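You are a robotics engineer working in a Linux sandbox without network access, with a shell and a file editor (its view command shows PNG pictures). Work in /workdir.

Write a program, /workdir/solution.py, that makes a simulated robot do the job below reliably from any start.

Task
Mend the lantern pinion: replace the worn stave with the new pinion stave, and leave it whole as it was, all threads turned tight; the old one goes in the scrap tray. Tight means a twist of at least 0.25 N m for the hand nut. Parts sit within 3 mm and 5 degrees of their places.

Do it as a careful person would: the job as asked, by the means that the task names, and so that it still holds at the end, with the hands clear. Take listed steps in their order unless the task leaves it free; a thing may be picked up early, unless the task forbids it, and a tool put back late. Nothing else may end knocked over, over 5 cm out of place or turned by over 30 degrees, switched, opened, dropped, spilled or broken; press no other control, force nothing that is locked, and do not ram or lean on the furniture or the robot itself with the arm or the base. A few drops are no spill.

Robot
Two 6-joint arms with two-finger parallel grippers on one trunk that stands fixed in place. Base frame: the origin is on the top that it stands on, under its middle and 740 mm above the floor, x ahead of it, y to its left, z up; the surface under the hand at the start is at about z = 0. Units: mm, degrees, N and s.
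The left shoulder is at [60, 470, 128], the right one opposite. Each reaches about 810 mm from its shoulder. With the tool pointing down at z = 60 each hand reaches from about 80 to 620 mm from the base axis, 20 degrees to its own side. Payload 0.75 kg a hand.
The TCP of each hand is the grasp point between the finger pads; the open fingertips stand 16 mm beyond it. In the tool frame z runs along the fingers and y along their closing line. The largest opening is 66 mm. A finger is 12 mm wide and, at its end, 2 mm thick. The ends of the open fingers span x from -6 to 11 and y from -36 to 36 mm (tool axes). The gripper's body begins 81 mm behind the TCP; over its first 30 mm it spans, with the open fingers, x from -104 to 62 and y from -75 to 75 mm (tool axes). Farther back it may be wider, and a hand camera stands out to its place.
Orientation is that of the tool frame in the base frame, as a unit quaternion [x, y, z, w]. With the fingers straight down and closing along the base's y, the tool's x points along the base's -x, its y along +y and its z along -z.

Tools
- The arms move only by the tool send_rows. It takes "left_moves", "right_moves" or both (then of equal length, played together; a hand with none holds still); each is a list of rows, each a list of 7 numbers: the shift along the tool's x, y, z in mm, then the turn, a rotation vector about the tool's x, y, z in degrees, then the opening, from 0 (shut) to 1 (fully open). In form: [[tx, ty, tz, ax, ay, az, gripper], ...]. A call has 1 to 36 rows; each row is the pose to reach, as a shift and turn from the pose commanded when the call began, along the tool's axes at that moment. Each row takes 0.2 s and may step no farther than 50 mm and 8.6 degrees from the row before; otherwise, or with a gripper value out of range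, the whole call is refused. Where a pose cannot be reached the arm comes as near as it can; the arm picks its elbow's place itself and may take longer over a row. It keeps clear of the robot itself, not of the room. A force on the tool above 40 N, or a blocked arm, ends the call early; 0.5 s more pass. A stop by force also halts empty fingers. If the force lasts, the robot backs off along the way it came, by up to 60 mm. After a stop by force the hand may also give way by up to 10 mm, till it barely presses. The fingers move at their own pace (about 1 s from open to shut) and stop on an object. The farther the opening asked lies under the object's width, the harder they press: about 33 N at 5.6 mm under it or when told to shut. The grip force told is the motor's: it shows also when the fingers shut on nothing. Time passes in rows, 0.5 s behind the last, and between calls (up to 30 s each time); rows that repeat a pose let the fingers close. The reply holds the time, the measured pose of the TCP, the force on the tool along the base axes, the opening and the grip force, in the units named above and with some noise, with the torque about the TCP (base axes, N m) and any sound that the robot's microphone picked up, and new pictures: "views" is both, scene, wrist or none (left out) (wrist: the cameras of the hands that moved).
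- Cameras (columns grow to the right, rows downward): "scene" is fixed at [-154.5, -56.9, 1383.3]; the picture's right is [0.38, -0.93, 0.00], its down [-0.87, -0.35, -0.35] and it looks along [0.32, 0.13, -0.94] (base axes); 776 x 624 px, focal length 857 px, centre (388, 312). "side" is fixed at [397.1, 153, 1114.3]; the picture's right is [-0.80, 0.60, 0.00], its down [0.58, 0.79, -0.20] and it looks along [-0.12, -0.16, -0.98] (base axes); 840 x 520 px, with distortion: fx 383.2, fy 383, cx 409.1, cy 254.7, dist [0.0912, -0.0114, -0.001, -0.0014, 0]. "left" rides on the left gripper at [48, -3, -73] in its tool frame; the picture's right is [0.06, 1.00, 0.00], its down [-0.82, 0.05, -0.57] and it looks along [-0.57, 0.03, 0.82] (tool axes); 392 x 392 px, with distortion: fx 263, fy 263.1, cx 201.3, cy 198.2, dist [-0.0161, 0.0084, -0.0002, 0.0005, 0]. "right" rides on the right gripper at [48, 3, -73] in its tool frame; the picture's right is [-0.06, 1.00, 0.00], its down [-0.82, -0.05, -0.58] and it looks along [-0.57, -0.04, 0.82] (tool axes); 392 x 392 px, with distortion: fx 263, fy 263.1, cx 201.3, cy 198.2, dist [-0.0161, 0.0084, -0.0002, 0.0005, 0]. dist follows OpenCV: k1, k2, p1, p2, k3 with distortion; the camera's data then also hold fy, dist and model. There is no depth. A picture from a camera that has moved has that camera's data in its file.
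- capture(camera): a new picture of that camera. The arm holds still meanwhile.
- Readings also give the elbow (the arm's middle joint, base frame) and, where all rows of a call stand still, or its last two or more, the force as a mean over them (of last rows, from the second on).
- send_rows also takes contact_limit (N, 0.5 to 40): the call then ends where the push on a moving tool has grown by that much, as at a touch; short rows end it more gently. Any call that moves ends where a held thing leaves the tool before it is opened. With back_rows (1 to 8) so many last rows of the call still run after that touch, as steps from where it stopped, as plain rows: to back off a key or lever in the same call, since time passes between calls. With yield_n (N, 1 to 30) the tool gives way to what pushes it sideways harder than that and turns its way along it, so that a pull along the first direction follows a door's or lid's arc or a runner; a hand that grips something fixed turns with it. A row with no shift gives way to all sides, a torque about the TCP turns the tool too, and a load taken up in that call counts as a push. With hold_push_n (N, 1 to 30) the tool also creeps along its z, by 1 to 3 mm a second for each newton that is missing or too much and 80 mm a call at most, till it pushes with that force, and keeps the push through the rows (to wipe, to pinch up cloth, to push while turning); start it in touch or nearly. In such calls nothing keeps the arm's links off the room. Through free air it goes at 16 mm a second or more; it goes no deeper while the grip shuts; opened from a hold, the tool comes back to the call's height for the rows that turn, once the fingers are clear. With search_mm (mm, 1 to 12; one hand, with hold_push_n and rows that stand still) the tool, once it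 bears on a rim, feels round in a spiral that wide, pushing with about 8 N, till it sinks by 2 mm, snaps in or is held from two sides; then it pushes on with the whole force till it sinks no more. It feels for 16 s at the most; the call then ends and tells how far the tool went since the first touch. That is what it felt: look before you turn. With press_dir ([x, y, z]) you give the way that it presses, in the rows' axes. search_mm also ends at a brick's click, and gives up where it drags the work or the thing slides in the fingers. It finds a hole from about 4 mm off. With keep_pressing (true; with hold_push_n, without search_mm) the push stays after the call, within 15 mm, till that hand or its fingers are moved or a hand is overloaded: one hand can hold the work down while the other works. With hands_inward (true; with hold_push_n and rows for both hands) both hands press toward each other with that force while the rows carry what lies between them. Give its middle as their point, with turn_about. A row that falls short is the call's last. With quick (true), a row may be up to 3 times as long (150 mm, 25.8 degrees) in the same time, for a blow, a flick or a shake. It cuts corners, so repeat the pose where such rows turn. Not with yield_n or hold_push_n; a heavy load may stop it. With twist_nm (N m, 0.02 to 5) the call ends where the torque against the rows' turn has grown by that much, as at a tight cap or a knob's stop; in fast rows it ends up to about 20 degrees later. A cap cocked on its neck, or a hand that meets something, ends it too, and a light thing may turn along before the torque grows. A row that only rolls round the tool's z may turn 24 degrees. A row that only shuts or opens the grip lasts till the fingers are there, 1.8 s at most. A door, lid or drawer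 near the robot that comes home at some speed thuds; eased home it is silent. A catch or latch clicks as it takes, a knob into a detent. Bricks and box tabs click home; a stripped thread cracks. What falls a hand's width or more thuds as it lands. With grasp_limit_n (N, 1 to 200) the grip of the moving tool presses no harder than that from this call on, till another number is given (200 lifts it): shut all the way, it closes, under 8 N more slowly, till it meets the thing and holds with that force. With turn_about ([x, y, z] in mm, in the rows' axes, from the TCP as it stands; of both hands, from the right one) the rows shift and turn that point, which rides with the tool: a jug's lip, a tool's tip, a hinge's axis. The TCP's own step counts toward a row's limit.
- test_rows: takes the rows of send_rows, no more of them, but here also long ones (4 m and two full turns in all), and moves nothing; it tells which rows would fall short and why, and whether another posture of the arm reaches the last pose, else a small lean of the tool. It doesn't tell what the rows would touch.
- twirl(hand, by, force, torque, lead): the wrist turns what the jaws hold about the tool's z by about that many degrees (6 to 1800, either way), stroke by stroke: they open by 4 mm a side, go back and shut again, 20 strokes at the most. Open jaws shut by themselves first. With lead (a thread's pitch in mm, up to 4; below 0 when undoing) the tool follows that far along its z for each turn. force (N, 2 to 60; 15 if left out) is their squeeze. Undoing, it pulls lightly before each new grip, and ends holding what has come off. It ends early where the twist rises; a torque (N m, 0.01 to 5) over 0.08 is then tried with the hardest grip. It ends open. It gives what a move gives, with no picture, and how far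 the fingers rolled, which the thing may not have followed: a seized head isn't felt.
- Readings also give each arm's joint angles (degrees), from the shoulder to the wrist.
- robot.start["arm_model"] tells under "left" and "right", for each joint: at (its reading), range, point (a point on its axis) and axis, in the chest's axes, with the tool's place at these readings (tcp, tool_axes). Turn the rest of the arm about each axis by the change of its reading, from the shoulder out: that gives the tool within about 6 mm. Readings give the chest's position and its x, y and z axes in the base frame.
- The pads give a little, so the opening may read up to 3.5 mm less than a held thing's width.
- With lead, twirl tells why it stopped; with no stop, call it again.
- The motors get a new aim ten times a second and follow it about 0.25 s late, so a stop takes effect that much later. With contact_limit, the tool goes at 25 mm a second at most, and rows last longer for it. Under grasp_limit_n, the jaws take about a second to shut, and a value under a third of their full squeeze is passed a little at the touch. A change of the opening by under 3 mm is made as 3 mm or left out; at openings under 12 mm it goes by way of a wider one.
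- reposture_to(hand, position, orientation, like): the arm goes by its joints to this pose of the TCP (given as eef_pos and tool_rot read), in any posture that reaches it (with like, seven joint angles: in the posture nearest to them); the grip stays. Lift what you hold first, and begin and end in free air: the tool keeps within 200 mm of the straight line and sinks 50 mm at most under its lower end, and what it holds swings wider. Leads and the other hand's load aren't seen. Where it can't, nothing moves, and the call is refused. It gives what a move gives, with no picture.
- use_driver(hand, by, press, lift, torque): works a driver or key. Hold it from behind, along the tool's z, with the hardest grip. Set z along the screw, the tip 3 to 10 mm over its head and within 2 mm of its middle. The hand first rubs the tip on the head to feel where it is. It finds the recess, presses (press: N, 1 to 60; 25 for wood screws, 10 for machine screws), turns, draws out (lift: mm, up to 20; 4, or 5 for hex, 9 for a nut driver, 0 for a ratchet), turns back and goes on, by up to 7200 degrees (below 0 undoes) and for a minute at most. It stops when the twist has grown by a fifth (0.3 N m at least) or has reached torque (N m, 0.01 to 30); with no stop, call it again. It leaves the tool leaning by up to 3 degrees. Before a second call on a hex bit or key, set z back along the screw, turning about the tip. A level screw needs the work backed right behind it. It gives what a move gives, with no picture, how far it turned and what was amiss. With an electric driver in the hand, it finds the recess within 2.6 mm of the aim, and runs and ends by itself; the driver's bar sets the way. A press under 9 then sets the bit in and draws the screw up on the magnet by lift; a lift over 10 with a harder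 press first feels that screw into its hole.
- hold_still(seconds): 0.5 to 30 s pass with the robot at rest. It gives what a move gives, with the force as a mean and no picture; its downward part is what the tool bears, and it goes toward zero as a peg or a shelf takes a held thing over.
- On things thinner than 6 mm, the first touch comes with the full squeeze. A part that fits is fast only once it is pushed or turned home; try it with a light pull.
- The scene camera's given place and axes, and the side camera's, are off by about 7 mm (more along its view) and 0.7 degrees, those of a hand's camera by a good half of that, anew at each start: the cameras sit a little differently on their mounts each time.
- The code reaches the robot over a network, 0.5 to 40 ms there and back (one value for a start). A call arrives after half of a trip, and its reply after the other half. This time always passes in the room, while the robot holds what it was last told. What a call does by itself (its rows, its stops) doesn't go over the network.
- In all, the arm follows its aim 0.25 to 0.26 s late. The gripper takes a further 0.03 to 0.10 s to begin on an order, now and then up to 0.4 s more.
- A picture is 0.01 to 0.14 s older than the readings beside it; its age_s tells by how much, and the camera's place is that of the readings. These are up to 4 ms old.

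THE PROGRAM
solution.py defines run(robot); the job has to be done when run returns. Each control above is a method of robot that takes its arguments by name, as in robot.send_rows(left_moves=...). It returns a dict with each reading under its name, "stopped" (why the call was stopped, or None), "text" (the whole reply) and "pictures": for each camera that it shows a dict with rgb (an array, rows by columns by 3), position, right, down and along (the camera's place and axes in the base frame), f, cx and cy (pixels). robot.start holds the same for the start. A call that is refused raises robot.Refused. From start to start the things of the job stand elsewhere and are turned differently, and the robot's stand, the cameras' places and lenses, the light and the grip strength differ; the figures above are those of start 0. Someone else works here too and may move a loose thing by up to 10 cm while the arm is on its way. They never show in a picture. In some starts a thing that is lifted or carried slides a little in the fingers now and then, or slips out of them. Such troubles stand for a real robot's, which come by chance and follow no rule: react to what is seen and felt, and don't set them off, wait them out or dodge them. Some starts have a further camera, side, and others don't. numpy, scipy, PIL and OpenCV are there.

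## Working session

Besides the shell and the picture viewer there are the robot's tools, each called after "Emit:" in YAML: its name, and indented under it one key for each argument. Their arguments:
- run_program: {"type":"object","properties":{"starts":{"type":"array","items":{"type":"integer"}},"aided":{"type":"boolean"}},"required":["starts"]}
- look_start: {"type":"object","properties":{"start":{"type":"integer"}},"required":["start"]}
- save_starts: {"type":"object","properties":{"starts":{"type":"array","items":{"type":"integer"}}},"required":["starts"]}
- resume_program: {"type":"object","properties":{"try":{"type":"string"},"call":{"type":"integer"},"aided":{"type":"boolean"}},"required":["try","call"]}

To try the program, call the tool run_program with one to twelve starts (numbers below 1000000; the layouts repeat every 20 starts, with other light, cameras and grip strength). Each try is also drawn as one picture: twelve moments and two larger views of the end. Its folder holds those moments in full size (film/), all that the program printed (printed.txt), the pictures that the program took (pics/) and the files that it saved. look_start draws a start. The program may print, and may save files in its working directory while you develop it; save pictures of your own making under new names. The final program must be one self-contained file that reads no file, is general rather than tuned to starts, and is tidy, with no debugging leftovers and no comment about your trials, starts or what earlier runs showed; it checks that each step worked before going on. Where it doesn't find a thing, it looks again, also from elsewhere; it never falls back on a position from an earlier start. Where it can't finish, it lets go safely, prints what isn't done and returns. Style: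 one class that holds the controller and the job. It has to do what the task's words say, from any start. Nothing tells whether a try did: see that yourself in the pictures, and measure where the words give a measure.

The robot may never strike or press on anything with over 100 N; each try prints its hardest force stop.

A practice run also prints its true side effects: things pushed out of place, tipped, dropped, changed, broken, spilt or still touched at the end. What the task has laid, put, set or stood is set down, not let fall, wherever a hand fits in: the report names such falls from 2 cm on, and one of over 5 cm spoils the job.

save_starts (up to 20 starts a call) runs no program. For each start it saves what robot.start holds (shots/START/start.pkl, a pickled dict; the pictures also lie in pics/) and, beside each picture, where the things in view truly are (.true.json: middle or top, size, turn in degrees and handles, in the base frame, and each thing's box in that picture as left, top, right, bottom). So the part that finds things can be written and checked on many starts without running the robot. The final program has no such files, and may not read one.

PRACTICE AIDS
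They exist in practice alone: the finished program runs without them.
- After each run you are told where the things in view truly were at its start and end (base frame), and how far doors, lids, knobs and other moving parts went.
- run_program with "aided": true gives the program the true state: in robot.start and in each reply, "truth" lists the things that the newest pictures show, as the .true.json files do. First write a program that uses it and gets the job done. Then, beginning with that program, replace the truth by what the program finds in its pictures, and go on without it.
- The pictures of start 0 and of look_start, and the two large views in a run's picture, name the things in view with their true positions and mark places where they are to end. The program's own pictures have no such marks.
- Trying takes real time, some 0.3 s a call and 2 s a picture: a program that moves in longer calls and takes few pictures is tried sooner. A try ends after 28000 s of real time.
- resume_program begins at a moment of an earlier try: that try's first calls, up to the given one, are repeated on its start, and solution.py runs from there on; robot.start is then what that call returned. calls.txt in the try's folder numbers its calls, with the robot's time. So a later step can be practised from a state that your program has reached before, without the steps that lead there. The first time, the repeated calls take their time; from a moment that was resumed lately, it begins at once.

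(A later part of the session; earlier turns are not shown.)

```bash
cd /workdir && cat src/a_*.py src/b_*.py src/c_*.py
```

```text
from types import SimpleNamespace as Record

import cv2
import numpy as np
from scipy.sparse.csgraph import dijkstra
from scipy.spatial.transform import Rotation

cv2.setNumThreads(1)

UP = np.array([0.0, 0.0, 1.0])
NONE = np.zeros(3)
Trouble = RuntimeError


# ---------------------------------------------------------------- poses (4 x 4, mm)

def unit(v):
    v = np.asarray(v, float)
    return v / (np.linalg.norm(v, axis=-1, keepdims=True) + 1e-12)


def skew(v):
    return np.array([[0, -v[2], v[1]], [v[2], 0, -v[0]], [-v[1], v[0], 0.0]])


def turn(rotvec):
    return cv2.Rodrigues(np.asarray(rotvec, float))[0]


def rotvec(R):
    return Rotation.from_matrix(R).as_rotvec()


def pose(p=NONE, R=None):
    T = np.eye(4)
    T[:3, 3] = p
    if R is not None:
        T[:3, :3] = R
    return T


def upright(x, y, z, yaw=0.0):
    return pose([x, y, z], turn(UP * yaw))


def inv(T):
    return pose(-T[:3, :3].T @ T[:3, 3], T[:3, :3].T)


def apply(T, points):
    return np.asarray(points, float) @ T[:3, :3].T + T[:3, 3]


def step(d):
    """The pose for a shift and a rotation vector."""
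    return pose(d[:3], turn(d[3:]))


def gap(A, B):
    """Shift and rotation vector that lead from A to B, in A's axes."""
    D = inv(A) @ B
    return np.r_[D[:3, 3], rotvec(D[:3, :3])]


def adjoint(T):
    R = T[:3, :3]
    return np.block([[R, skew(T[:3, 3]) @ R], [np.zeros((3, 3)), R]])


def yaw_of(T):
    return np.arctan2(T[1, 0], T[0, 0])


def tilt_of(T):
    """Degrees between a pose's z and the vertical."""
    return np.degrees(np.arccos(min(1.0, abs(T[2, 2]))))


def wrap(angle, period=2 * np.pi):
    return (angle + period / 2) % period - period / 2


def spread(mm, degrees):
    """Standard deviations of a pose as a 6 x 6 factor; each argument is one number or three."""
    return np.diag(np.r_[np.ones(3) * mm, np.radians(np.ones(3) * degrees)])
# ---------------------------------------------------------------- shapes

# How the colour changes across an edge, from outside to inside.
DARK = np.array([-0.6, -0.4, 0.0])
LIGHT = -DARK
WARM = np.array([1.0, -0.6, -0.4])
RED = np.array([1.0, -1.0, 0.0])
AMBER = np.array([1.0, 0.0, -1.0])
ANY = NONE


def edge(points, tangents, key, radius=0.0, front=NONE, back=NONE):
    """Rows of edge points: place, tangent (the inside lies to its left), radius of rounding, colour
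    key, a face that must be turned to the camera and one that must be turned away."""
    rows = np.zeros((len(points), 16))
    rows[:, 0:3], rows[:, 3:6], rows[:, 6] = points, unit(tangents), radius
    rows[:, 7:10], rows[:, 10:13], rows[:, 13:16] = key, front, back
    return rows


def line(a, b, n, key, **more):
    a, b = np.asarray(a, float), np.asarray(b, float)
    return edge(a + np.outer((np.arange(n) + 0.5) / n, b - a), b - a, key, **more)


def spokes(n, start=0.5):
    a = (np.arange(n) + start) * 2 * np.pi / n
    return np.c_[np.cos(a), np.sin(a), np.zeros(n)]


def ring(centre, r, n, key, side=0, face=UP, **more):
    """A level circle; side 1 keeps the half whose wall is seen and -1 the other half."""
    out = spokes(n)
    return edge(np.asarray(centre) + r * out, np.cross(face, out), key, front=face, back=-side * out, **more)


def foot(centre, r, n, key, face=UP, **more):
    """The far end of a round wall, where the wall is seen."""
    out = spokes(n)
    return edge(np.asarray(centre) + r * out, np.cross(face, out), key, front=out, back=-face, **more)


def sides(z0, z1, r, n, key, **more):
    """The outline of an upright cylinder."""
    return np.vstack([line(UP * z0, UP * z1, n, key, radius=r, **more), line(UP * z1, UP * z0, n, key, radius=r, **more)])


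def corner(points, along, lower, upper, key):
    """The edge between two faces with these normals: an outline where only one is seen, else a crease."""
    return np.vstack([edge(points, along, key, front=upper, back=lower), edge(points, -along, key, front=lower, back=upper),
                      edge(points, along, ANY, front=upper, back=-lower)])


def lathe(profile, n, key):
    """The circular edges at the inner points of a profile, which lists radius and height from the foot up."""
    out, profile = spokes(n), np.array(profile, float)
    normals = [out * rise - UP * spread for spread, rise in unit(np.diff(profile, axis=0))]
    return np.vstack([corner(r * out + UP * z, np.cross(UP, out), normals[k], normals[k + 1], key)
                      for k, (r, z) in enumerate(profile[1:-1])])


def block(x, y, hx, hy, z0, z1, pitch, key, radius=0.0, crease=None, feet=True):
    """The outline of a box with rounded edges, and the creases of its top."""
    corners = np.array([[1, -1], [1, 1], [-1, 1], [-1, -1], [1, -1]]) * [hx - radius, hy - radius] + [x, y]
    top, low, rows = UP * (z1 - radius), UP * (z0 + radius), []
    for a, b in zip(corners, corners[1:]):
        along = unit(np.r_[b - a, 0])
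        out = np.cross(along, UP)
        a, b = np.r_[a, 0] + 2 * along, np.r_[b, 0] - 2 * along
        n = max(2, round(np.linalg.norm(b - a) / pitch))
        rows.append(line(a + top, b + top, n, key, radius=radius, front=UP, back=out))
        if feet:
            rows.append(line(a + low, b + low, n, key, radius=radius, front=out))
        if crease is not None:
            rows.append(line(a + top, b + top, n, crease, front=UP, back=-out))
    return np.vstack(rows)


def cylinder(z0, z1, r):
    return np.eye(4), z0, z1, r, None


def box(x, y, z0, z1, hx, hy):
    return pose([x, y, 0]), z0, z1, hx, hy


def shape(edges=(), solids=()):
    return Record(edges=np.vstack([np.zeros((0, 16)), *edges]), solids=list(solids))


def placed(thing, T, edges=True):
    """The shape as it stands at T; without its edges it only hides other things."""
    rows = thing.edges.copy() if edges else thing.edges[:0].copy()
    rows[:, 0:3] = apply(T, rows[:, 0:3])
    for k in (3, 10, 13):
        rows[:, k:k + 3] = rows[:, k:k + 3] @ T[:3, :3].T
    return shape([rows], [(T @ solid[0], *solid[1:]) for solid in thing.solids])


def joined(things):
    return shape([thing.edges for thing in things], [solid for thing in things for solid in thing.solids])


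def outline(thing, eye):
    """The edge points as they lie for a camera at eye, and which of them face it."""
    e = thing.edges
    d = e[:, 0:3] - eye
    across = d - np.sum(d * e[:, 3:6], 1, keepdims=True) * e[:, 3:6]
    s = np.minimum(e[:, 6:7] / np.linalg.norm(across, axis=1, keepdims=True), 1)
    points = e[:, 0:3] + e[:, 6:7] * (unit(np.cross(d, e[:, 3:6])) * np.sqrt(1 - s * s) - s * unit(across))
    return points, (np.sum(d * e[:, 10:13], 1) <= 0) & (np.sum(d * e[:, 13:16], 1) >= 0)


def hidden(solids, eye, points, grow):
    """Which points lie behind the solids, grown by so much, for a camera at eye."""
    behind = np.zeros(len(points), bool)
    for T, z0, z1, a, b in solids:
        o, d = (eye - T[:3, 3]) @ T[:3, :3], (points - eye) @ T[:3, :3]
        d = np.where(np.abs(d) < 1e-9, 1e-9, d)
        ends = (np.array([z0 - grow, z1 + grow]) - o[2]) / d[:, 2:3]
        first, last = np.maximum(ends.min(1), 0), np.minimum(ends.max(1), 1)
        if b is None:
            A, B = np.sum(d[:, :2] ** 2, 1), d[:, :2] @ o[:2]
            root = np.sqrt(np.maximum(B * B - A * (o[:2] @ o[:2] - (a + grow) ** 2), 0))
            first, last = np.maximum(first, (-B - root) / A), np.minimum(last, (-B + root) / A)
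        else:
            for k, half in enumerate((a + grow, b + grow)):
                ends = (np.array([-half, half]) - o[k]) / d[:, k:k + 1]
                first, last = np.maximum(first, ends.min(1)), np.minimum(last, ends.max(1))
        behind |= first < last
    return behind


def distances(solid, points):
    T, z0, z1, a, b = solid
    p = (points - T[:3, 3]) @ T[:3, :3]
    level = np.hypot(p[:, :1], p[:, 1:2]) - a if b is None else np.abs(p[:, :2]) - [a, b]
    d = np.hstack([level, np.maximum(z0 - p[:, 2:], p[:, 2:] - z1)])
    return np.linalg.norm(np.maximum(d, 0), axis=1) + np.minimum(d.max(1), 0)


def clearance(solids, points, most=40.0):
    """The least distance of the points from the solids, up to most; below 0 if one lies inside."""
    for solid in solids:
        if distances(solid, points[::23]).min() < most + 60:
            most = min(most, distances(solid, points).min())
    return most


def girth(thing):
    return max(solid[3] for solid in thing.solids)


def skin(thing):
    """Points all over a round shape."""
    return np.vstack([apply(T, r * spokes(6 + int(r) // 2) + UP * z)
                      for T, z0, z1, r, _ in thing.solids for z in np.linspace(z0, z1, 2 + int(z1 - z0) // 12)])


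# ---------------------------------------------------------------- pictures

def picture(data):
    rgb = np.asarray(data["rgb"])
    axes = np.array([data["right"], data["down"], data["along"]], float).T
    return Record(rgb=rgb, image=cv2.GaussianBlur(rgb.astype(np.float32), (0, 0), 0.7),
                  size=np.array(rgb.shape[1::-1]), f=np.array([data["f"], data.get("fy", data["f"])], float),
                  centre=np.array([data["cx"], data["cy"]], float) - 0.5,
                  dist=np.array(data.get("dist", np.zeros(5)), float),
                  eye=pose(data["position"], Rotation.from_matrix(axes).as_matrix()),
                  blind=np.zeros(rgb.shape[:2], np.uint8), solids=[], slopes={})


def project(pic, points):
    """Pixels of points that are given in the camera's frame."""
    xy = points[..., :2] / np.maximum(points[..., 2:], 1.0)
    k1, k2, p1, p2, k3 = pic.dist
    x, y = xy[..., 0], xy[..., 1]
    r2 = np.minimum(x * x + y * y, 3.0)
    g = 1 + r2 * (k1 + r2 * (k2 + r2 * k3))
    bent = np.stack([x * g + 2 * p1 * x * y + p2 * (r2 + 2 * x * x),
                     y * g + p1 * (r2 + 2 * y * y) + 2 * p2 * x * y], -1)
    return bent * pic.f + pic.centre


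def spot(pic, pixels, z):
    """Where the rays through these pixels come down to the height z."""
    K = np.array([[pic.f[0], 0, pic.centre[0]], [0, pic.f[1], pic.centre[1]], [0, 0, 1]])
    xy = cv2.undistortPoints(np.asarray(pixels, float).reshape(-1, 1, 2), K, pic.dist).reshape(-1, 2)
    rays = np.c_[xy, np.ones(len(xy))] @ pic.eye[:3, :3].T
    return pic.eye[:3, 3] + rays * (z - pic.eye[2, 3]) / np.minimum(rays[:, 2:], -1e-3)


def shows(pic, pixels, margin=3):
    at = np.round(pixels).astype(int)
    inside = ((at >= margin) & (at < pic.size - margin)).all(-1)
    at = np.clip(at, 0, pic.size - 1)
    return inside & (pic.blind[at[..., 1], at[..., 0]] == 0)


def sample(pic, pixels):
    pixels = np.asarray(pixels, np.float32)
    out = cv2.remap(pic.image, pixels.reshape(len(pixels), -1, 2), None, cv2.INTER_LINEAR,
                    borderMode=cv2.BORDER_REPLICATE)
    return out.reshape(pixels.shape[:-1] + (3,))


def lay(pic, thing, T, others=(), clip=True):
    """The edge points in sight of a shape at T: their numbers, places in the shape, pixels and outward
    normals. others are solids, in the same frame as T, that may stand in the way."""
    view = inv(pic.eye) @ T
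    eye = inv(view)[:3, 3]
    points, ok = outline(thing, eye)
    ahead = apply(view, points)
    pixels = project(pic, ahead)
    ok &= ahead[:, 2] > 15
    if clip:
        ok &= shows(pic, pixels)
    index = np.flatnonzero(ok)
    index = index[~hidden(thing.solids, eye, points[index], -0.8)]
    index = index[~hidden([*others, *pic.solids], pic.eye[:3, 3], apply(T, points[index]), -0.4)]
    along = unit(project(pic, ahead[index] + 0.1 * thing.edges[index, 3:6] @ view[:3, :3].T) - pixels[index])
    return index, points[index], pixels[index], np.c_[-along[:, 1], along[:, 0]]


def crossings(pic, pixels, normals, keys, reach):
    """Up to three edges along each normal: how far out they lie and how strong they are."""
    offsets = np.arange(-reach - 1.5, reach + 1.51, 0.5)
    along = np.c_[normals[:, 1], -normals[:, 0]]
    grid = pixels[:, None] + offsets[None, :, None] * normals[:, None]
    colour = sum(sample(pic, grid + s * along[:, None]) for s in (-1, 0, 1)) / 3
    change = (colour[:, :-4] - colour[:, 4:]) / 2
    keyed = np.einsum("nkc,nc->nk", change, keys)
    slope = np.where(keys.any(1)[:, None], keyed, np.linalg.norm(change, axis=2) / 1.7)
    left, mid, right = slope[:, :-2], slope[:, 1:-1], slope[:, 2:]
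    level = 0.03 * colour[:, 3:-3].max(2) + 1.0
    strength = np.where((mid > left) & (mid >= right), mid / level, 0)
    place = offsets[3:-3] + 0.25 * (left - right) / np.minimum(left - 2 * mid + right, -1e-6)
    best = np.argsort(-strength, 1)[:, :3]
    return np.take_along_axis(place, best, 1), np.take_along_axis(strength, best, 1)


def matches(pic, thing, T, others, reach):
    """A shape's edge points in a picture, each with the picture's edges near it."""
    index, points, pixels, normals = lay(pic, thing, T, others)
    if len(index) < 4:
        return None
    places, strengths = crossings(pic, pixels, normals, thing.edges[index, 7:10], reach)
    return Record(pic=pic, index=index, points=points, pixels=pixels, normals=normals, places=places,
                  trust=np.where(strengths > 0.6, strengths / (strengths + 1.5), 0))


def misfit(match, T, width):
    """How many pixels each point lies from its likeliest edge, its weight, and how it moves with the pose."""
    view = inv(match.pic.eye) @ T
    ahead = apply(view, match.points)
    miss = match.places - np.sum((project(match.pic, ahead) - match.pixels) * match.normals, 1)[:, None]
    weight = match.trust / (1 + (miss / width) ** 2) ** 2
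    pick = np.arange(len(miss)), weight.argmax(1)
    n = match.normals * match.pic.f / ahead[:, 2:]
    push = np.c_[n, -np.sum(n * ahead[:, :2], 1) / ahead[:, 2]] @ view[:3, :3]
    return miss[pick], weight[pick], np.c_[push, np.cross(match.points, push)]


def fit(pics, thing, T, doubt, others=(), reaches=(5, 3, 2), start=None):
    """Moves a shape from T (or from start, near it) onto the pictures' edges, within the doubt, a 6 x k
    factor in its own axes. Tells its pose, what the edges say of that pose, and how many agree."""
    moved = np.zeros(doubt.shape[1]) if start is None else start
    here = T @ step(doubt @ moved)
    for reach in reaches:
        found = [match for match in (matches(pic, thing, here, others, reach) for pic in pics) if match]
        if not found:
            return Record(T=T, info=np.zeros((6, 6)), pull=np.zeros(6), seen=0, good=0, share=0.0, moved=0 * moved, start=T)
        for width in (0.8 * reach, 0.5 * reach, 0.4 * reach):
            miss, weight, J = map(np.concatenate, zip(*[misfit(match, here, width) for match in found]))
            weight = weight / (0.35 * reach) ** 2
            info, pull = J.T @ (J * weight[:, None]), J.T @ (miss * weight)
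            change = np.linalg.solve(doubt.T @ info @ doubt + np.eye(len(moved)), doubt.T @ pull - moved)
            moved = moved + change
            here = T @ step(doubt @ moved)
            pull = pull - info @ doubt @ change
    good = (np.abs(miss) < 1.0) & (weight > 0)
< truncated lines 367-422 >
...l in trials[:keep]]
    return max(fits + [fit([pic], thing, T, doubt, others)], key=lambda found: found.good)


def scores(pic, thing, poses, blur=1.8, most=90):
    """How well the picture's edges bear out a shape at each of many poses."""
    e = thing.edges[::max(1, len(thing.edges) // most)]
    total = []
    for views in np.array_split(inv(pic.eye) @ poses, 1 + len(poses) // 1500):
        R = views[:, :3, :3].transpose(0, 2, 1).astype(np.float32)
        d, along, front, back = (e[:, k:k + 3].astype(np.float32) @ R for k in (0, 3, 10, 13))
        d += views[:, None, :3, 3]
        facing = (np.sum(d * front, 2) <= 0) & (np.sum(d * back, 2) >= 0) & (d[..., 2] > 15)
        if e[:, 6].any():
            d += e[:, 6:7] * unit(np.cross(d, along))
        pixels = project(pic, d)
        ahead = unit(project(pic, d + 0.1 * along) - pixels)
        agree = agreement(pic, pixels, ahead[..., ::-1] * [-1, 1], e[:, 7:10], blur)
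        total.append(np.sum((agree - 0.12 * shows(pic, pixels)) * facing, 1))
    return np.concatenate(total)


def peaks(score, poses, keep, apart):
    """The best of the poses, no two of them nearer to each other than apart."""
    marks, score, best = poses[:, :3, 3:] + poses[:, :3, :3] * 25, score.copy(), []
    while len(best) < keep and np.isfinite(score.max()):
        best.append(score.argmax())
        score[np.abs(marks - marks[best[-1]]).max((1, 2)) < apart] = -np.inf
    return poses[best]


def merit(found):
    return found.good - 0.5 * (found.seen - found.good)


def credit(found):
    """How far a fit to one picture is to be believed when the thing might be anywhere: 0 to 1. Edges of
    all slants have to agree, and points that crowd together count as one."""
    if not found.seen:
        return 0.0
    pixels, normals = found.matches[0].pixels, found.matches[0].normals
    weight = 1 / np.sum(np.linalg.norm(pixels - pixels[:, None], axis=2) < 2, 1)
    slant = (np.arctan2(normals[:, 1], normals[:, 0]) % np.pi * 4 / np.pi).astype(int)
    seen, good = np.bincount(slant, weight), np.bincount(slant, weight * found.agree)
    return good.sum() / (seen.sum() + 4) * min(1.0, 0.4 + np.min((good + 1) / (seen + 1)))


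def hunt(pics, thing, poses, doubt, others=(), keep=5, apart=2.0, blur=1.8, rank=merit):
    """Fits a shape from the most promising of many poses; tells the best fit."""
    score = sum(scores(pic, thing, poses, blur) for pic in pics)
    return max((fit(pics, thing, T, doubt, others) for T in peaks(score, poses, keep, apart)), key=rank)


def tinted(pic, thing, poses, key, least):
    """Those of the poses at which the picture's colour inside a round shape leans at least so far toward the key."""
    _, z0, z1, r, _ = max(thing.solids, key=lambda solid: solid[3] * (solid[2] - solid[1]))
    points = np.vstack([0.6 * r * spokes(5) + UP * (z0 + z1) / 2, np.outer([0.8 * z0 + 0.2 * z1, 0.2 * z0 + 0.8 * z1], UP)])
    views = inv(pic.eye) @ poses
    at = np.clip(project(pic, points @ views[:, :3, :3].transpose(0, 2, 1) + views[:, None, :3, 3]), 0, pic.size - 1).astype(int)
    return poses[np.median(np.log(pic.image[at[..., 1], at[..., 0]] + 10) @ key, 1) > least]


def poses_of(*spans):
    """Poses for all combinations of shifts along x, y, z and turns about them, in degrees."""
    rows = lattice(*spans)
    poses = np.tile(np.eye(4), (len(rows), 1, 1))
    poses[:, :3, 3], poses[:, :3, :3] = rows[:, :3], Rotation.from_rotvec(rows[:, 3:], degrees=True).as_matrix()
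    return poses


def products(A, B):
    return (A[:, None] @ B[None]).reshape(-1, 4, 4)


def lattice(*spans):
    """All combinations of the values in the spans, one in each row."""
    return np.stack(np.meshgrid(*[np.atleast_1d(np.asarray(span, float)) for span in spans]), -1).reshape(-1, len(spans))


def around(reach, pitch):
    return np.arange(-(reach // pitch), reach // pitch + 1) * pitch
# ---------------------------------------------------------------- the things (each about its own foot)

BOARD_TOP = 12.0
SHAFT_TOP = 206.0
TENON_TOP = 147.0
THREAD_TOP = 187.0
PITCH = 1.75
TRAY_FLOOR = 4.0
SOCKETS = 41.0 * spokes(6) + UP * 61.0
HOLDER_HOLES = np.array([[10.0, -205.1, BOARD_TOP], [10.0, -255.1, BOARD_TOP]]
                        + [[100.0, -280.4 + 50.1 * k, BOARD_TOP] for k in range(-2, 3)])


def lobes(low, high):
    """The edges of the hand nut's six lobes."""
    out = spokes(60)
    wave = np.cos(6 * np.arctan2(out[:, 1], out[:, 0]))
    points = out * (17.9 + 1.7 * wave + 0.3 * wave ** 2)[:, None]
    along = unit(np.roll(points, -1, 0) - np.roll(points, 1, 0))
    wall = np.cross(along, UP)
    rows = [corner(points + UP * low, along, -UP, wall, ANY), corner(points + UP * high, along, wall, UP, ANY)]
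    for tip in spokes(6, 0):
        for sense in (1, -1):
            past = 0.7 * sense * np.cross(UP, tip)
            ends = 16 * tip + np.outer([low + 1, high - 1][::sense], UP)
            rows.append(line(*ends, 3, ANY, radius=3.9, front=tip - past, back=tip + past))
    return np.vstack(rows)


def stave_shape(waist, key):
    heights = np.linspace(16, 70, 16)
    radii = np.interp(np.abs(heights - 43), [0, 19], [waist, 8.45])
    return shape(
        [*[sides(z - 2, z + 2, r, 1, key) for z, r in zip(heights, radii)], sides(3, 12, 6, 3, key), sides(74, 83, 6, 3, key),
         foot(UP * 13, 8.45, 14, key), ring(UP * 73, 8.45, 14, key, side=-1), ring(UP * 73, 8.45, 14, ANY, side=1),
         ring(UP * 86, 4, 10, key, side=-1), foot(UP * 86, 4, 10, key, face=-UP), foot(NONE, 4, 10, key)],
        [cylinder(2, 84, min(waist, 6)), cylinder(13, 73, waist), cylinder(13, 25, 8.5), cylinder(61, 73, 8.5)])


STAND = shape(
    [block(0, 0, 75, 85, BOARD_TOP, 47.9, 6, WARM, radius=4.3),
     *[ring([58.05 * a, 68.05 * b, 49.1], 5.6, 12, DARK) for a in (-1, 1) for b in (-1, 1)],
     ring(UP * 72.5, 57.6, 64, LIGHT, side=1), foot(UP * 61, 57.8, 64, DARK),
     *[ring([x, y, 74], 6.15, 14, DARK) for x, y, _ in SOCKETS],
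     sides(80, 160, 8, 10, ANY), sides(170, 203, 5.7, 8, ANY)],
    [box(0, 0, BOARD_TOP, 47, 74.5, 84.5), cylinder(46, 60, 48), cylinder(60, 74, 57.5), cylinder(74, 165, 8),
     cylinder(165, SHAFT_TOP, 6)])
BOARD = shape(
    [block(10, -230.1, 16.9, 42.1, BOARD_TOP, 23.7, 8, WARM, crease=LIGHT, feet=False),
     block(100, -280.4, 17.1, 117.2, BOARD_TOP, 23.7, 10, WARM, crease=LIGHT, feet=False),
     *[ring([x, y, 23.7], 6.2, 10, DARK) for x, y, _ in HOLDER_HOLES],
     block(54.3, 0, 174, 468, 0, BOARD_TOP, 20, -WARM, feet=False)],
    [box(10, -230.1, BOARD_TOP, 23.7, 16.9, 42.1), box(100, -280.4, BOARD_TOP, 23.7, 17.1, 117.2)])
DISC = shape(
    [ring(UP * 15.3, 57.8, 80, LIGHT, side=1), ring(UP * 16, 57.9, 80, WARM, side=-1),
     foot(UP * 1.2, 57.8, 48, DARK), foot(UP * 14.6, 57.8, 48, DARK, face=-UP),
     ring(UP * 1.2, 57.8, 48, LIGHT, side=1, face=-UP),
     *[ring([x, y, 16], 6.15, 14, DARK) for x, y, _ in SOCKETS],
     *[ring([x, y, 0], 6.15, 10, DARK, face=-UP) for x, y, _ in SOCKETS],
     foot(UP * 16.1, 18.85, 32, DARK), sides(18, 32, 18.85, 4, DARK),
     ring(UP * 33.9, 18.85, 32, ANY), ring(UP * 33.9, 8.4, 20, DARK)],
    [cylinder(0, 16, 58), cylinder(16, 34, 19)])
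WASHER = shape(
    [ring(UP * 8, 22, 48, ANY), foot(NONE, 22, 40, ANY), ring(UP * 8, 6.5, 16, ANY),
     ring(NONE, 22, 48, ANY, face=-UP), foot(UP * 8, 22, 40, ANY, face=-UP), sides(1, 7, 22, 3, ANY)],
    [cylinder(0, 8, 22)])
NUT = shape(
    [lobes(4.7, 17.7), lathe([(0, 0), (12, 0), (20, 4.7)], 24, ANY), sides(1, 4, 12, 2, ANY),
     foot(UP * 4.7, 12, 24, ANY, face=-UP), ring(UP * 17.6, 6.3, 16, ANY), ring(NONE, 6.3, 16, DARK, face=-UP)],
    [cylinder(0, 4.5, 12), cylinder(4.5, 18, 16.5)])
CAP = shape(
    [lathe([(0, 0), (11, 0), (11, 16), (7, 20), (0, 20)], 24, RED), sides(1, 15, 11, 6, RED),
     ring(NONE, 6.6, 16, DARK, face=-UP)],
    [cylinder(0, 16, 11), cylinder(16, 20, 7)])
STAVE, WORN_STAVE = stave_shape(8.45, ANY), stave_shape(5.0, DARK)
TRAY = shape(
    [*[line([a * 53.5, b * 66, 32], [a * 53.5, 0, 32], 10, ANY) for a in (-1, 1) for b in (-1, 1)],
     *[line([a * 46, b * 73.5, 32], [0, b * 73.5, 32], 7, ANY) for a in (-1, 1) for b in (-1, 1)],
     block(0, 0, 50.5, 70.5, 0, 5, 10, ANY, crease=ANY, feet=False)],
    [*[box(a * 53.5, 0, 0, 31, 1.5, 75) for a in (-1, 1)], *[box(0, b * 73.5, 0, 31, 55, 1.5) for b in (-1, 1)],
     box(0, 0, 0, TRAY_FLOOR, 55, 75)])
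# What the hands keep clear of besides: the table and the robot's mast; an arm's foot; the board itself and
# whatever stands behind it.
TABLE = [box(0, 0, -50, -4, 2000, 2000), cylinder(0, 95, 58), box(-90, 0, 0, 900, 118, 30)]
FOOT = shape([], [cylinder(0, 22, 108), cylinder(0, 190, 62)])
BENCH = shape([], [box(54.3, 0, 0, BOARD_TOP - 4, 174, 468), box(492, 0, 0, 330, 200, 600)])


def fingers(width):
    """The fingers' edges as the hand's camera sees them, in the tool's frame."""
    rows = []
    for side in (1, -1):
        for a, b, n in (([-1.4, 0, 16], [7.4, 0, 16], 6), ([-18.4, 4.6, -30], [-2.3, 0.1, 14.6], 24),
                        ([8.3, 2.5, 14.6], [15.4, 17.6, -20], 20)):
            a, b = (np.array([a, b]) + [0, width / 2, 0]) * [1, side, 1]
            rows.append(line(b, a, n, DARK) if side > 0 else line(a, b, n, DARK))
    return shape(rows)


def hand_points(width):
    """Points all over the gripper at this opening, in the tool's frame."""
    points = []
    for back in (0, 4, 8, 13, 18, 24, 30, 38, 46, 54, 62, 70, 78, 86):
        xs = np.linspace(-2 - 0.37 * back, 8 + 0.24 * back, 3 + back // 12)
        ys = width / 2 + np.linspace(0.05 * back, 2.5 + 0.44 * back, 2 + back // 20)
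        points += [[x, side * y, 16 - back] for x in xs for y in ys for side in (1, -1)]
    for low, high in (([-104, -75, -111], [62, 75, -81]), ([36, -24, -110], [84, 24, -62]), ([-45, -45, -230], [45, 45, -111])):
        grid = np.stack(np.meshgrid(*[np.linspace(a, b, 2 + (b - a) // 14) for a, b in zip(low, high)]), -1).reshape(-1, 3)
        points += list(grid[((grid == low) | (grid == high)).any(1)])
    return np.array(points, float)


def hand_shape(width):
    """The gripper as solids, in the tool's frame."""
    solids = [box(-21, 0, -111, -81, 83, 75), box(60, 0, -110, -62, 24, 24), box(0, 0, -230, -111, 45, 45)]
    for near, far in ((0, 8), (8, 18), (18, 32), (32, 52), (52, 75), (75, 97)):
        solids += [box(3 - 0.065 * far, side * (width / 2 + 1.25 + 0.22 * far), 16 - far, 16 - near, 5 + 0.305 * far, 1.25 + 0.22 * far)
                   for side in (1, -1)]
    return shape([], solids)


# For each kind of part: its shape and height; the heights of its foot in the pinion and where it first
# meets the pinion; the height over its foot at which it is gripped, its width in the fingers and how wide
# they open for it; after how many degrees it looks the same (0 if round); the hand's turns against it at
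# which the grip is square; the tilts at which it can come to rest; and a tint that it has at least.
KINDS = {
    "cap": Record(shape=CAP, height=20, seat=196, mouth=SHAFT_TOP, grip=11, width=20.5, opening=44, period=0,
                  squares=np.arange(22.5, 360, 45), tilts=(0, 90, 135, 180), tint=(RED, 0.6)),
    "nut": Record(shape=NUT, height=18, seat=176, mouth=SHAFT_TOP, grip=11, width=34, opening=56, period=60,
                  squares=np.arange(0, 360, 60), tilts=(0, 90, 180), tint=(AMBER, 0.25)),
    "washer": Record(shape=WASHER, height=8, seat=168, mouth=SHAFT_TOP, grip=8.5, width=40, opening=64, period=0,
                     squares=np.arange(22.5, 360, 45), tilts=(0, 90), tint=(-AMBER, -0.7)),
    "disc": Record(shape=DISC, height=34, seat=134, mouth=SHAFT_TOP, grip=26, width=34.6, opening=58, period=60,
                   squares=np.arange(22.5, 360, 45), tilts=(0,), tint=(AMBER, 0.25)),
    "stave": Record(shape=STAVE, height=86, seat=61, mouth=74, grip=66, width=16, opening=29, period=0,
                    squares=np.arange(0, 360, 10), tilts=(0, 90), tint=(AMBER, 0.25)),
    "tray": Record(shape=TRAY, height=32, period=180, tilts=(0,), tint=(ANY, -1)),
}
STACK = ("cap", "nut", "washer", "disc")
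PINION = joined([STAND, *[placed(KINDS[kind].shape, pose(UP * KINDS[kind].seat), kind != "nut") for kind in STACK],
                 *[placed(STAVE, pose(socket)) for socket in SOCKETS]])
# What of the pinion looks the same however it is turned.
ROUND = shape([ring(UP * 149.5, 57.8, 40, LIGHT, side=1), ring(UP * 150, 57.9, 40, WARM, side=-1), foot(UP * 135, 57.8, 32, DARK),
               ring(UP * 176, 22, 20, ANY), placed(CAP, pose(UP * KINDS["cap"].seat)).edges[::2]])


def find_pinion(pic, doubt):
    """Where the whole pinion stands on its board, by a picture whose camera is off by the doubt (a factor
    in its own axes): the pose and its level variance, or None."""
    whole = joined([PINION, BOARD])
    places = poses_of(np.arange(120, 640, 5), around(540, 5), 0, 0, 0, 0)
    places = places[shows(pic, project(pic, apply(inv(pic.eye), places[:, :3, 3] + UP * 150)), 10)]
    if not len(places):
        return None
    places = peaks(scores(pic, ROUND, places, 2.0), places, 6, 25.0)
    poses = products(places, poses_of(around(4, 4), around(4, 4), 0, 0, 0, np.arange(0, 360, 4)))
    best = None
    for T in peaks(scores(pic, whole, poses, 2.5, 200), poses, 8, 5.0):
        loose = np.c_[spread(50, 10)[:, [0, 1, 5]], adjoint(inv(T) @ pic.eye) @ doubt]
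        found = fit([pic], whole, T, loose, reaches=(7, 5, 3, 2))
        if best is None or merit(found) > merit(best):
            best, place = found, T @ step(loose[:, :3] @ found.moved[:3])
            variance = 2500 * np.trace(np.linalg.inv(loose.T @ found.info @ loose + np.eye(9))[:2, :2])
    return (place, variance) if best.good > 150 and best.share > 0.45 else None


def new_part(name, kind, T, mounted=False, landmark=False):
    return Record(name=name, kind=kind, T=T, mounted=mounted, landmark=landmark, in_hand=None, last=None,
                  **vars(KINDS[kind]))


def grounded(part, R):
    """The pose with the turn R in which a part rests on the level z = 0, its middle over the origin."""
    T = pose(NONE, R)
    return pose(-np.r_[middle_of(part, T)[:2], extent(part, T)[0]], R)


def rests(part):
    """For each way in which a part can lie on a level surface, its poses about a point in all turns that differ."""
    ways = []
    for tilt in part.tilts:
        period = (180 if part.kind in ("stave", "washer") else 360) if tilt % 180 else part.period or 1
        rest = grounded(part, turn([0, np.radians(tilt), 0]) @ turn(UP * np.radians(part.period / 2)))
        ways.append(poses_of(0, 0, 0, 0, 0, np.arange(0, period, 6 if period == 180 else 12)) @ rest)
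    return ways


def overturned(part):
    return pose(UP * part.height, turn([np.pi, 0, 0]))


def extent(part, T):
    """The heights of the lowest and the highest point of a part at T."""
    heights = apply(T, skin(part.shape))[:, 2]
    return heights.min(), heights.max()


def middle_of(part, T):
    return apply(T, UP * part.height / 2)
```

```bash
cd /workdir && sed -n 275,345p src/b_vis.py
```

```text
            weight = weight / (0.35 * reach) ** 2
            info, pull = J.T @ (J * weight[:, None]), J.T @ (miss * weight)
            change = np.linalg.solve(doubt.T @ info @ doubt + np.eye(len(moved)), doubt.T @ pull - moved)
            moved = moved + change
            here = T @ step(doubt @ moved)
            pull = pull - info @ doubt @ change
    good = (np.abs(miss) < 1.0) & (weight > 0)
    return Record(T=here, info=info, pull=pull, seen=len(good), good=int(good.sum()), share=good.mean(), moved=moved,
                  start=T, matches=found, agree=good)


def agreement(pic, pixels, normals, keys, blur):
    """For edge points (one row for each trial), how well each lies on an edge of its kind: 0 to 1."""
    if blur not in pic.slopes:
        soft = cv2.GaussianBlur(pic.image, (0, 0), blur)
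        level = (0.03 * soft.max(2, keepdims=True) + 1.0) / (0.6 + 0.5 * blur)
        pic.slopes[blur] = np.concatenate([cv2.Sobel(soft, -1, 1, 0, ksize=1) / 2 / level,
                                           cv2.Sobel(soft, -1, 0, 1, ksize=1) / 2 / level], 2)
    at = np.clip(np.round(pixels).astype(int), 0, pic.size - 1)
    g = pic.slopes[blur][at[..., 1], at[..., 0]]
    nx, ny = normals[..., 0:1].astype(np.float32), normals[..., 1:2].astype(np.float32)
    across, along = -(g[..., :3] * nx + g[..., 3:] * ny), g[..., :3] * ny - g[..., 3:] * nx
    keyed, keys = keys.any(1), keys.astype(np.float32)
    a = np.where(keyed, np.sum(across * keys, -1), np.linalg.norm(across, axis=-1) / 1.7)
    b = np.where(keyed, np.abs(np.sum(along * keys, -1)), np.linalg.norm(along, axis=-1) / 1.7)
    a = np.maximum(a - b, 0)
    return a / (a + 1.5) * shows(pic, pixels)


def settle(pic, points, pixels, T, doubt):
    """How far along the doubt a shape has to go from T to bring these points to these pixels."""
    view, moved = inv(pic.eye) @ T, np.zeros(doubt.shape[1])
    for _ in range(3):
        here = project(pic, apply(view @ step(doubt @ moved), points))
        J = np.stack([(project(pic, apply(view @ step(doubt @ (moved + 0.01 * e)), points)) - here).ravel() * 100
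                      for e in np.eye(len(moved))], 1)
        weight = 2.0 / len(points)
        moved += np.linalg.solve(weight * J.T @ J + np.eye(len(moved)), weight * J.T @ (pixels - here).ravel() - moved)
    return moved


def search(pic, thing, T, doubt, reach, others=(), keep=4, rolls=(0,), scales=(1,)):
    """Like fit, but first tries the shape up to reach pixels away from where T puts it."""
    index, points, pixels, normals = lay(pic, thing, T, others, clip=False)
    near = (np.abs(pixels - pic.centre) < pic.centre + reach).all(1)
    chosen = np.flatnonzero(near)[::max(1, int(near.sum()) // 160)]
    if len(chosen) < 6:
        return fit([pic], thing, T, doubt, others)
    points, pixels, normals = points[chosen], pixels[chosen], normals[chosen]
    keys, middle = thing.edges[index[chosen], 7:10], pixels.mean(0)
    span = np.arange(-reach, reach + 1, 3.0)
    shifts = np.stack(np.meshgrid(span, span), -1).reshape(-1, 1, 2)
    trials = []
    for roll in rolls:
        R = turn(UP * np.radians(roll))[:2, :2]
        for scale in scales:
            moved = (pixels - middle) @ R.T * scale + middle + shifts
            score = agreement(pic, moved, normals @ R.T, keys, 1.8).sum(1)
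            grid = score.reshape(len(span), -1).astype(np.float32)
            peaks = np.flatnonzero(grid >= cv2.dilate(grid, np.ones((3, 3))))
            trials += [(score[k], moved[k]) for k in peaks[np.argsort(-score[peaks])[:keep]]]
    trials.sort(key=lambda trial: -trial[0])
    fits = [fit([pic], thing, T, doubt, others, start=settle(pic, points, goal, T, doubt)) for _, goal in trials[:keep]]
    return max(fits + [fit([pic], thing, T, doubt, others)], key=lambda found: found.good)


def scores(pic, thing, poses, blur=1.8, most=90):
    """How well the picture's edges bear out a shape at each of many poses."""
    e = thing.edges[::max(1, len(thing.edges) // most)]
    total = []
    for views in np.array_split(inv(pic.eye) @ poses, 1 + len(poses) // 1500):
```

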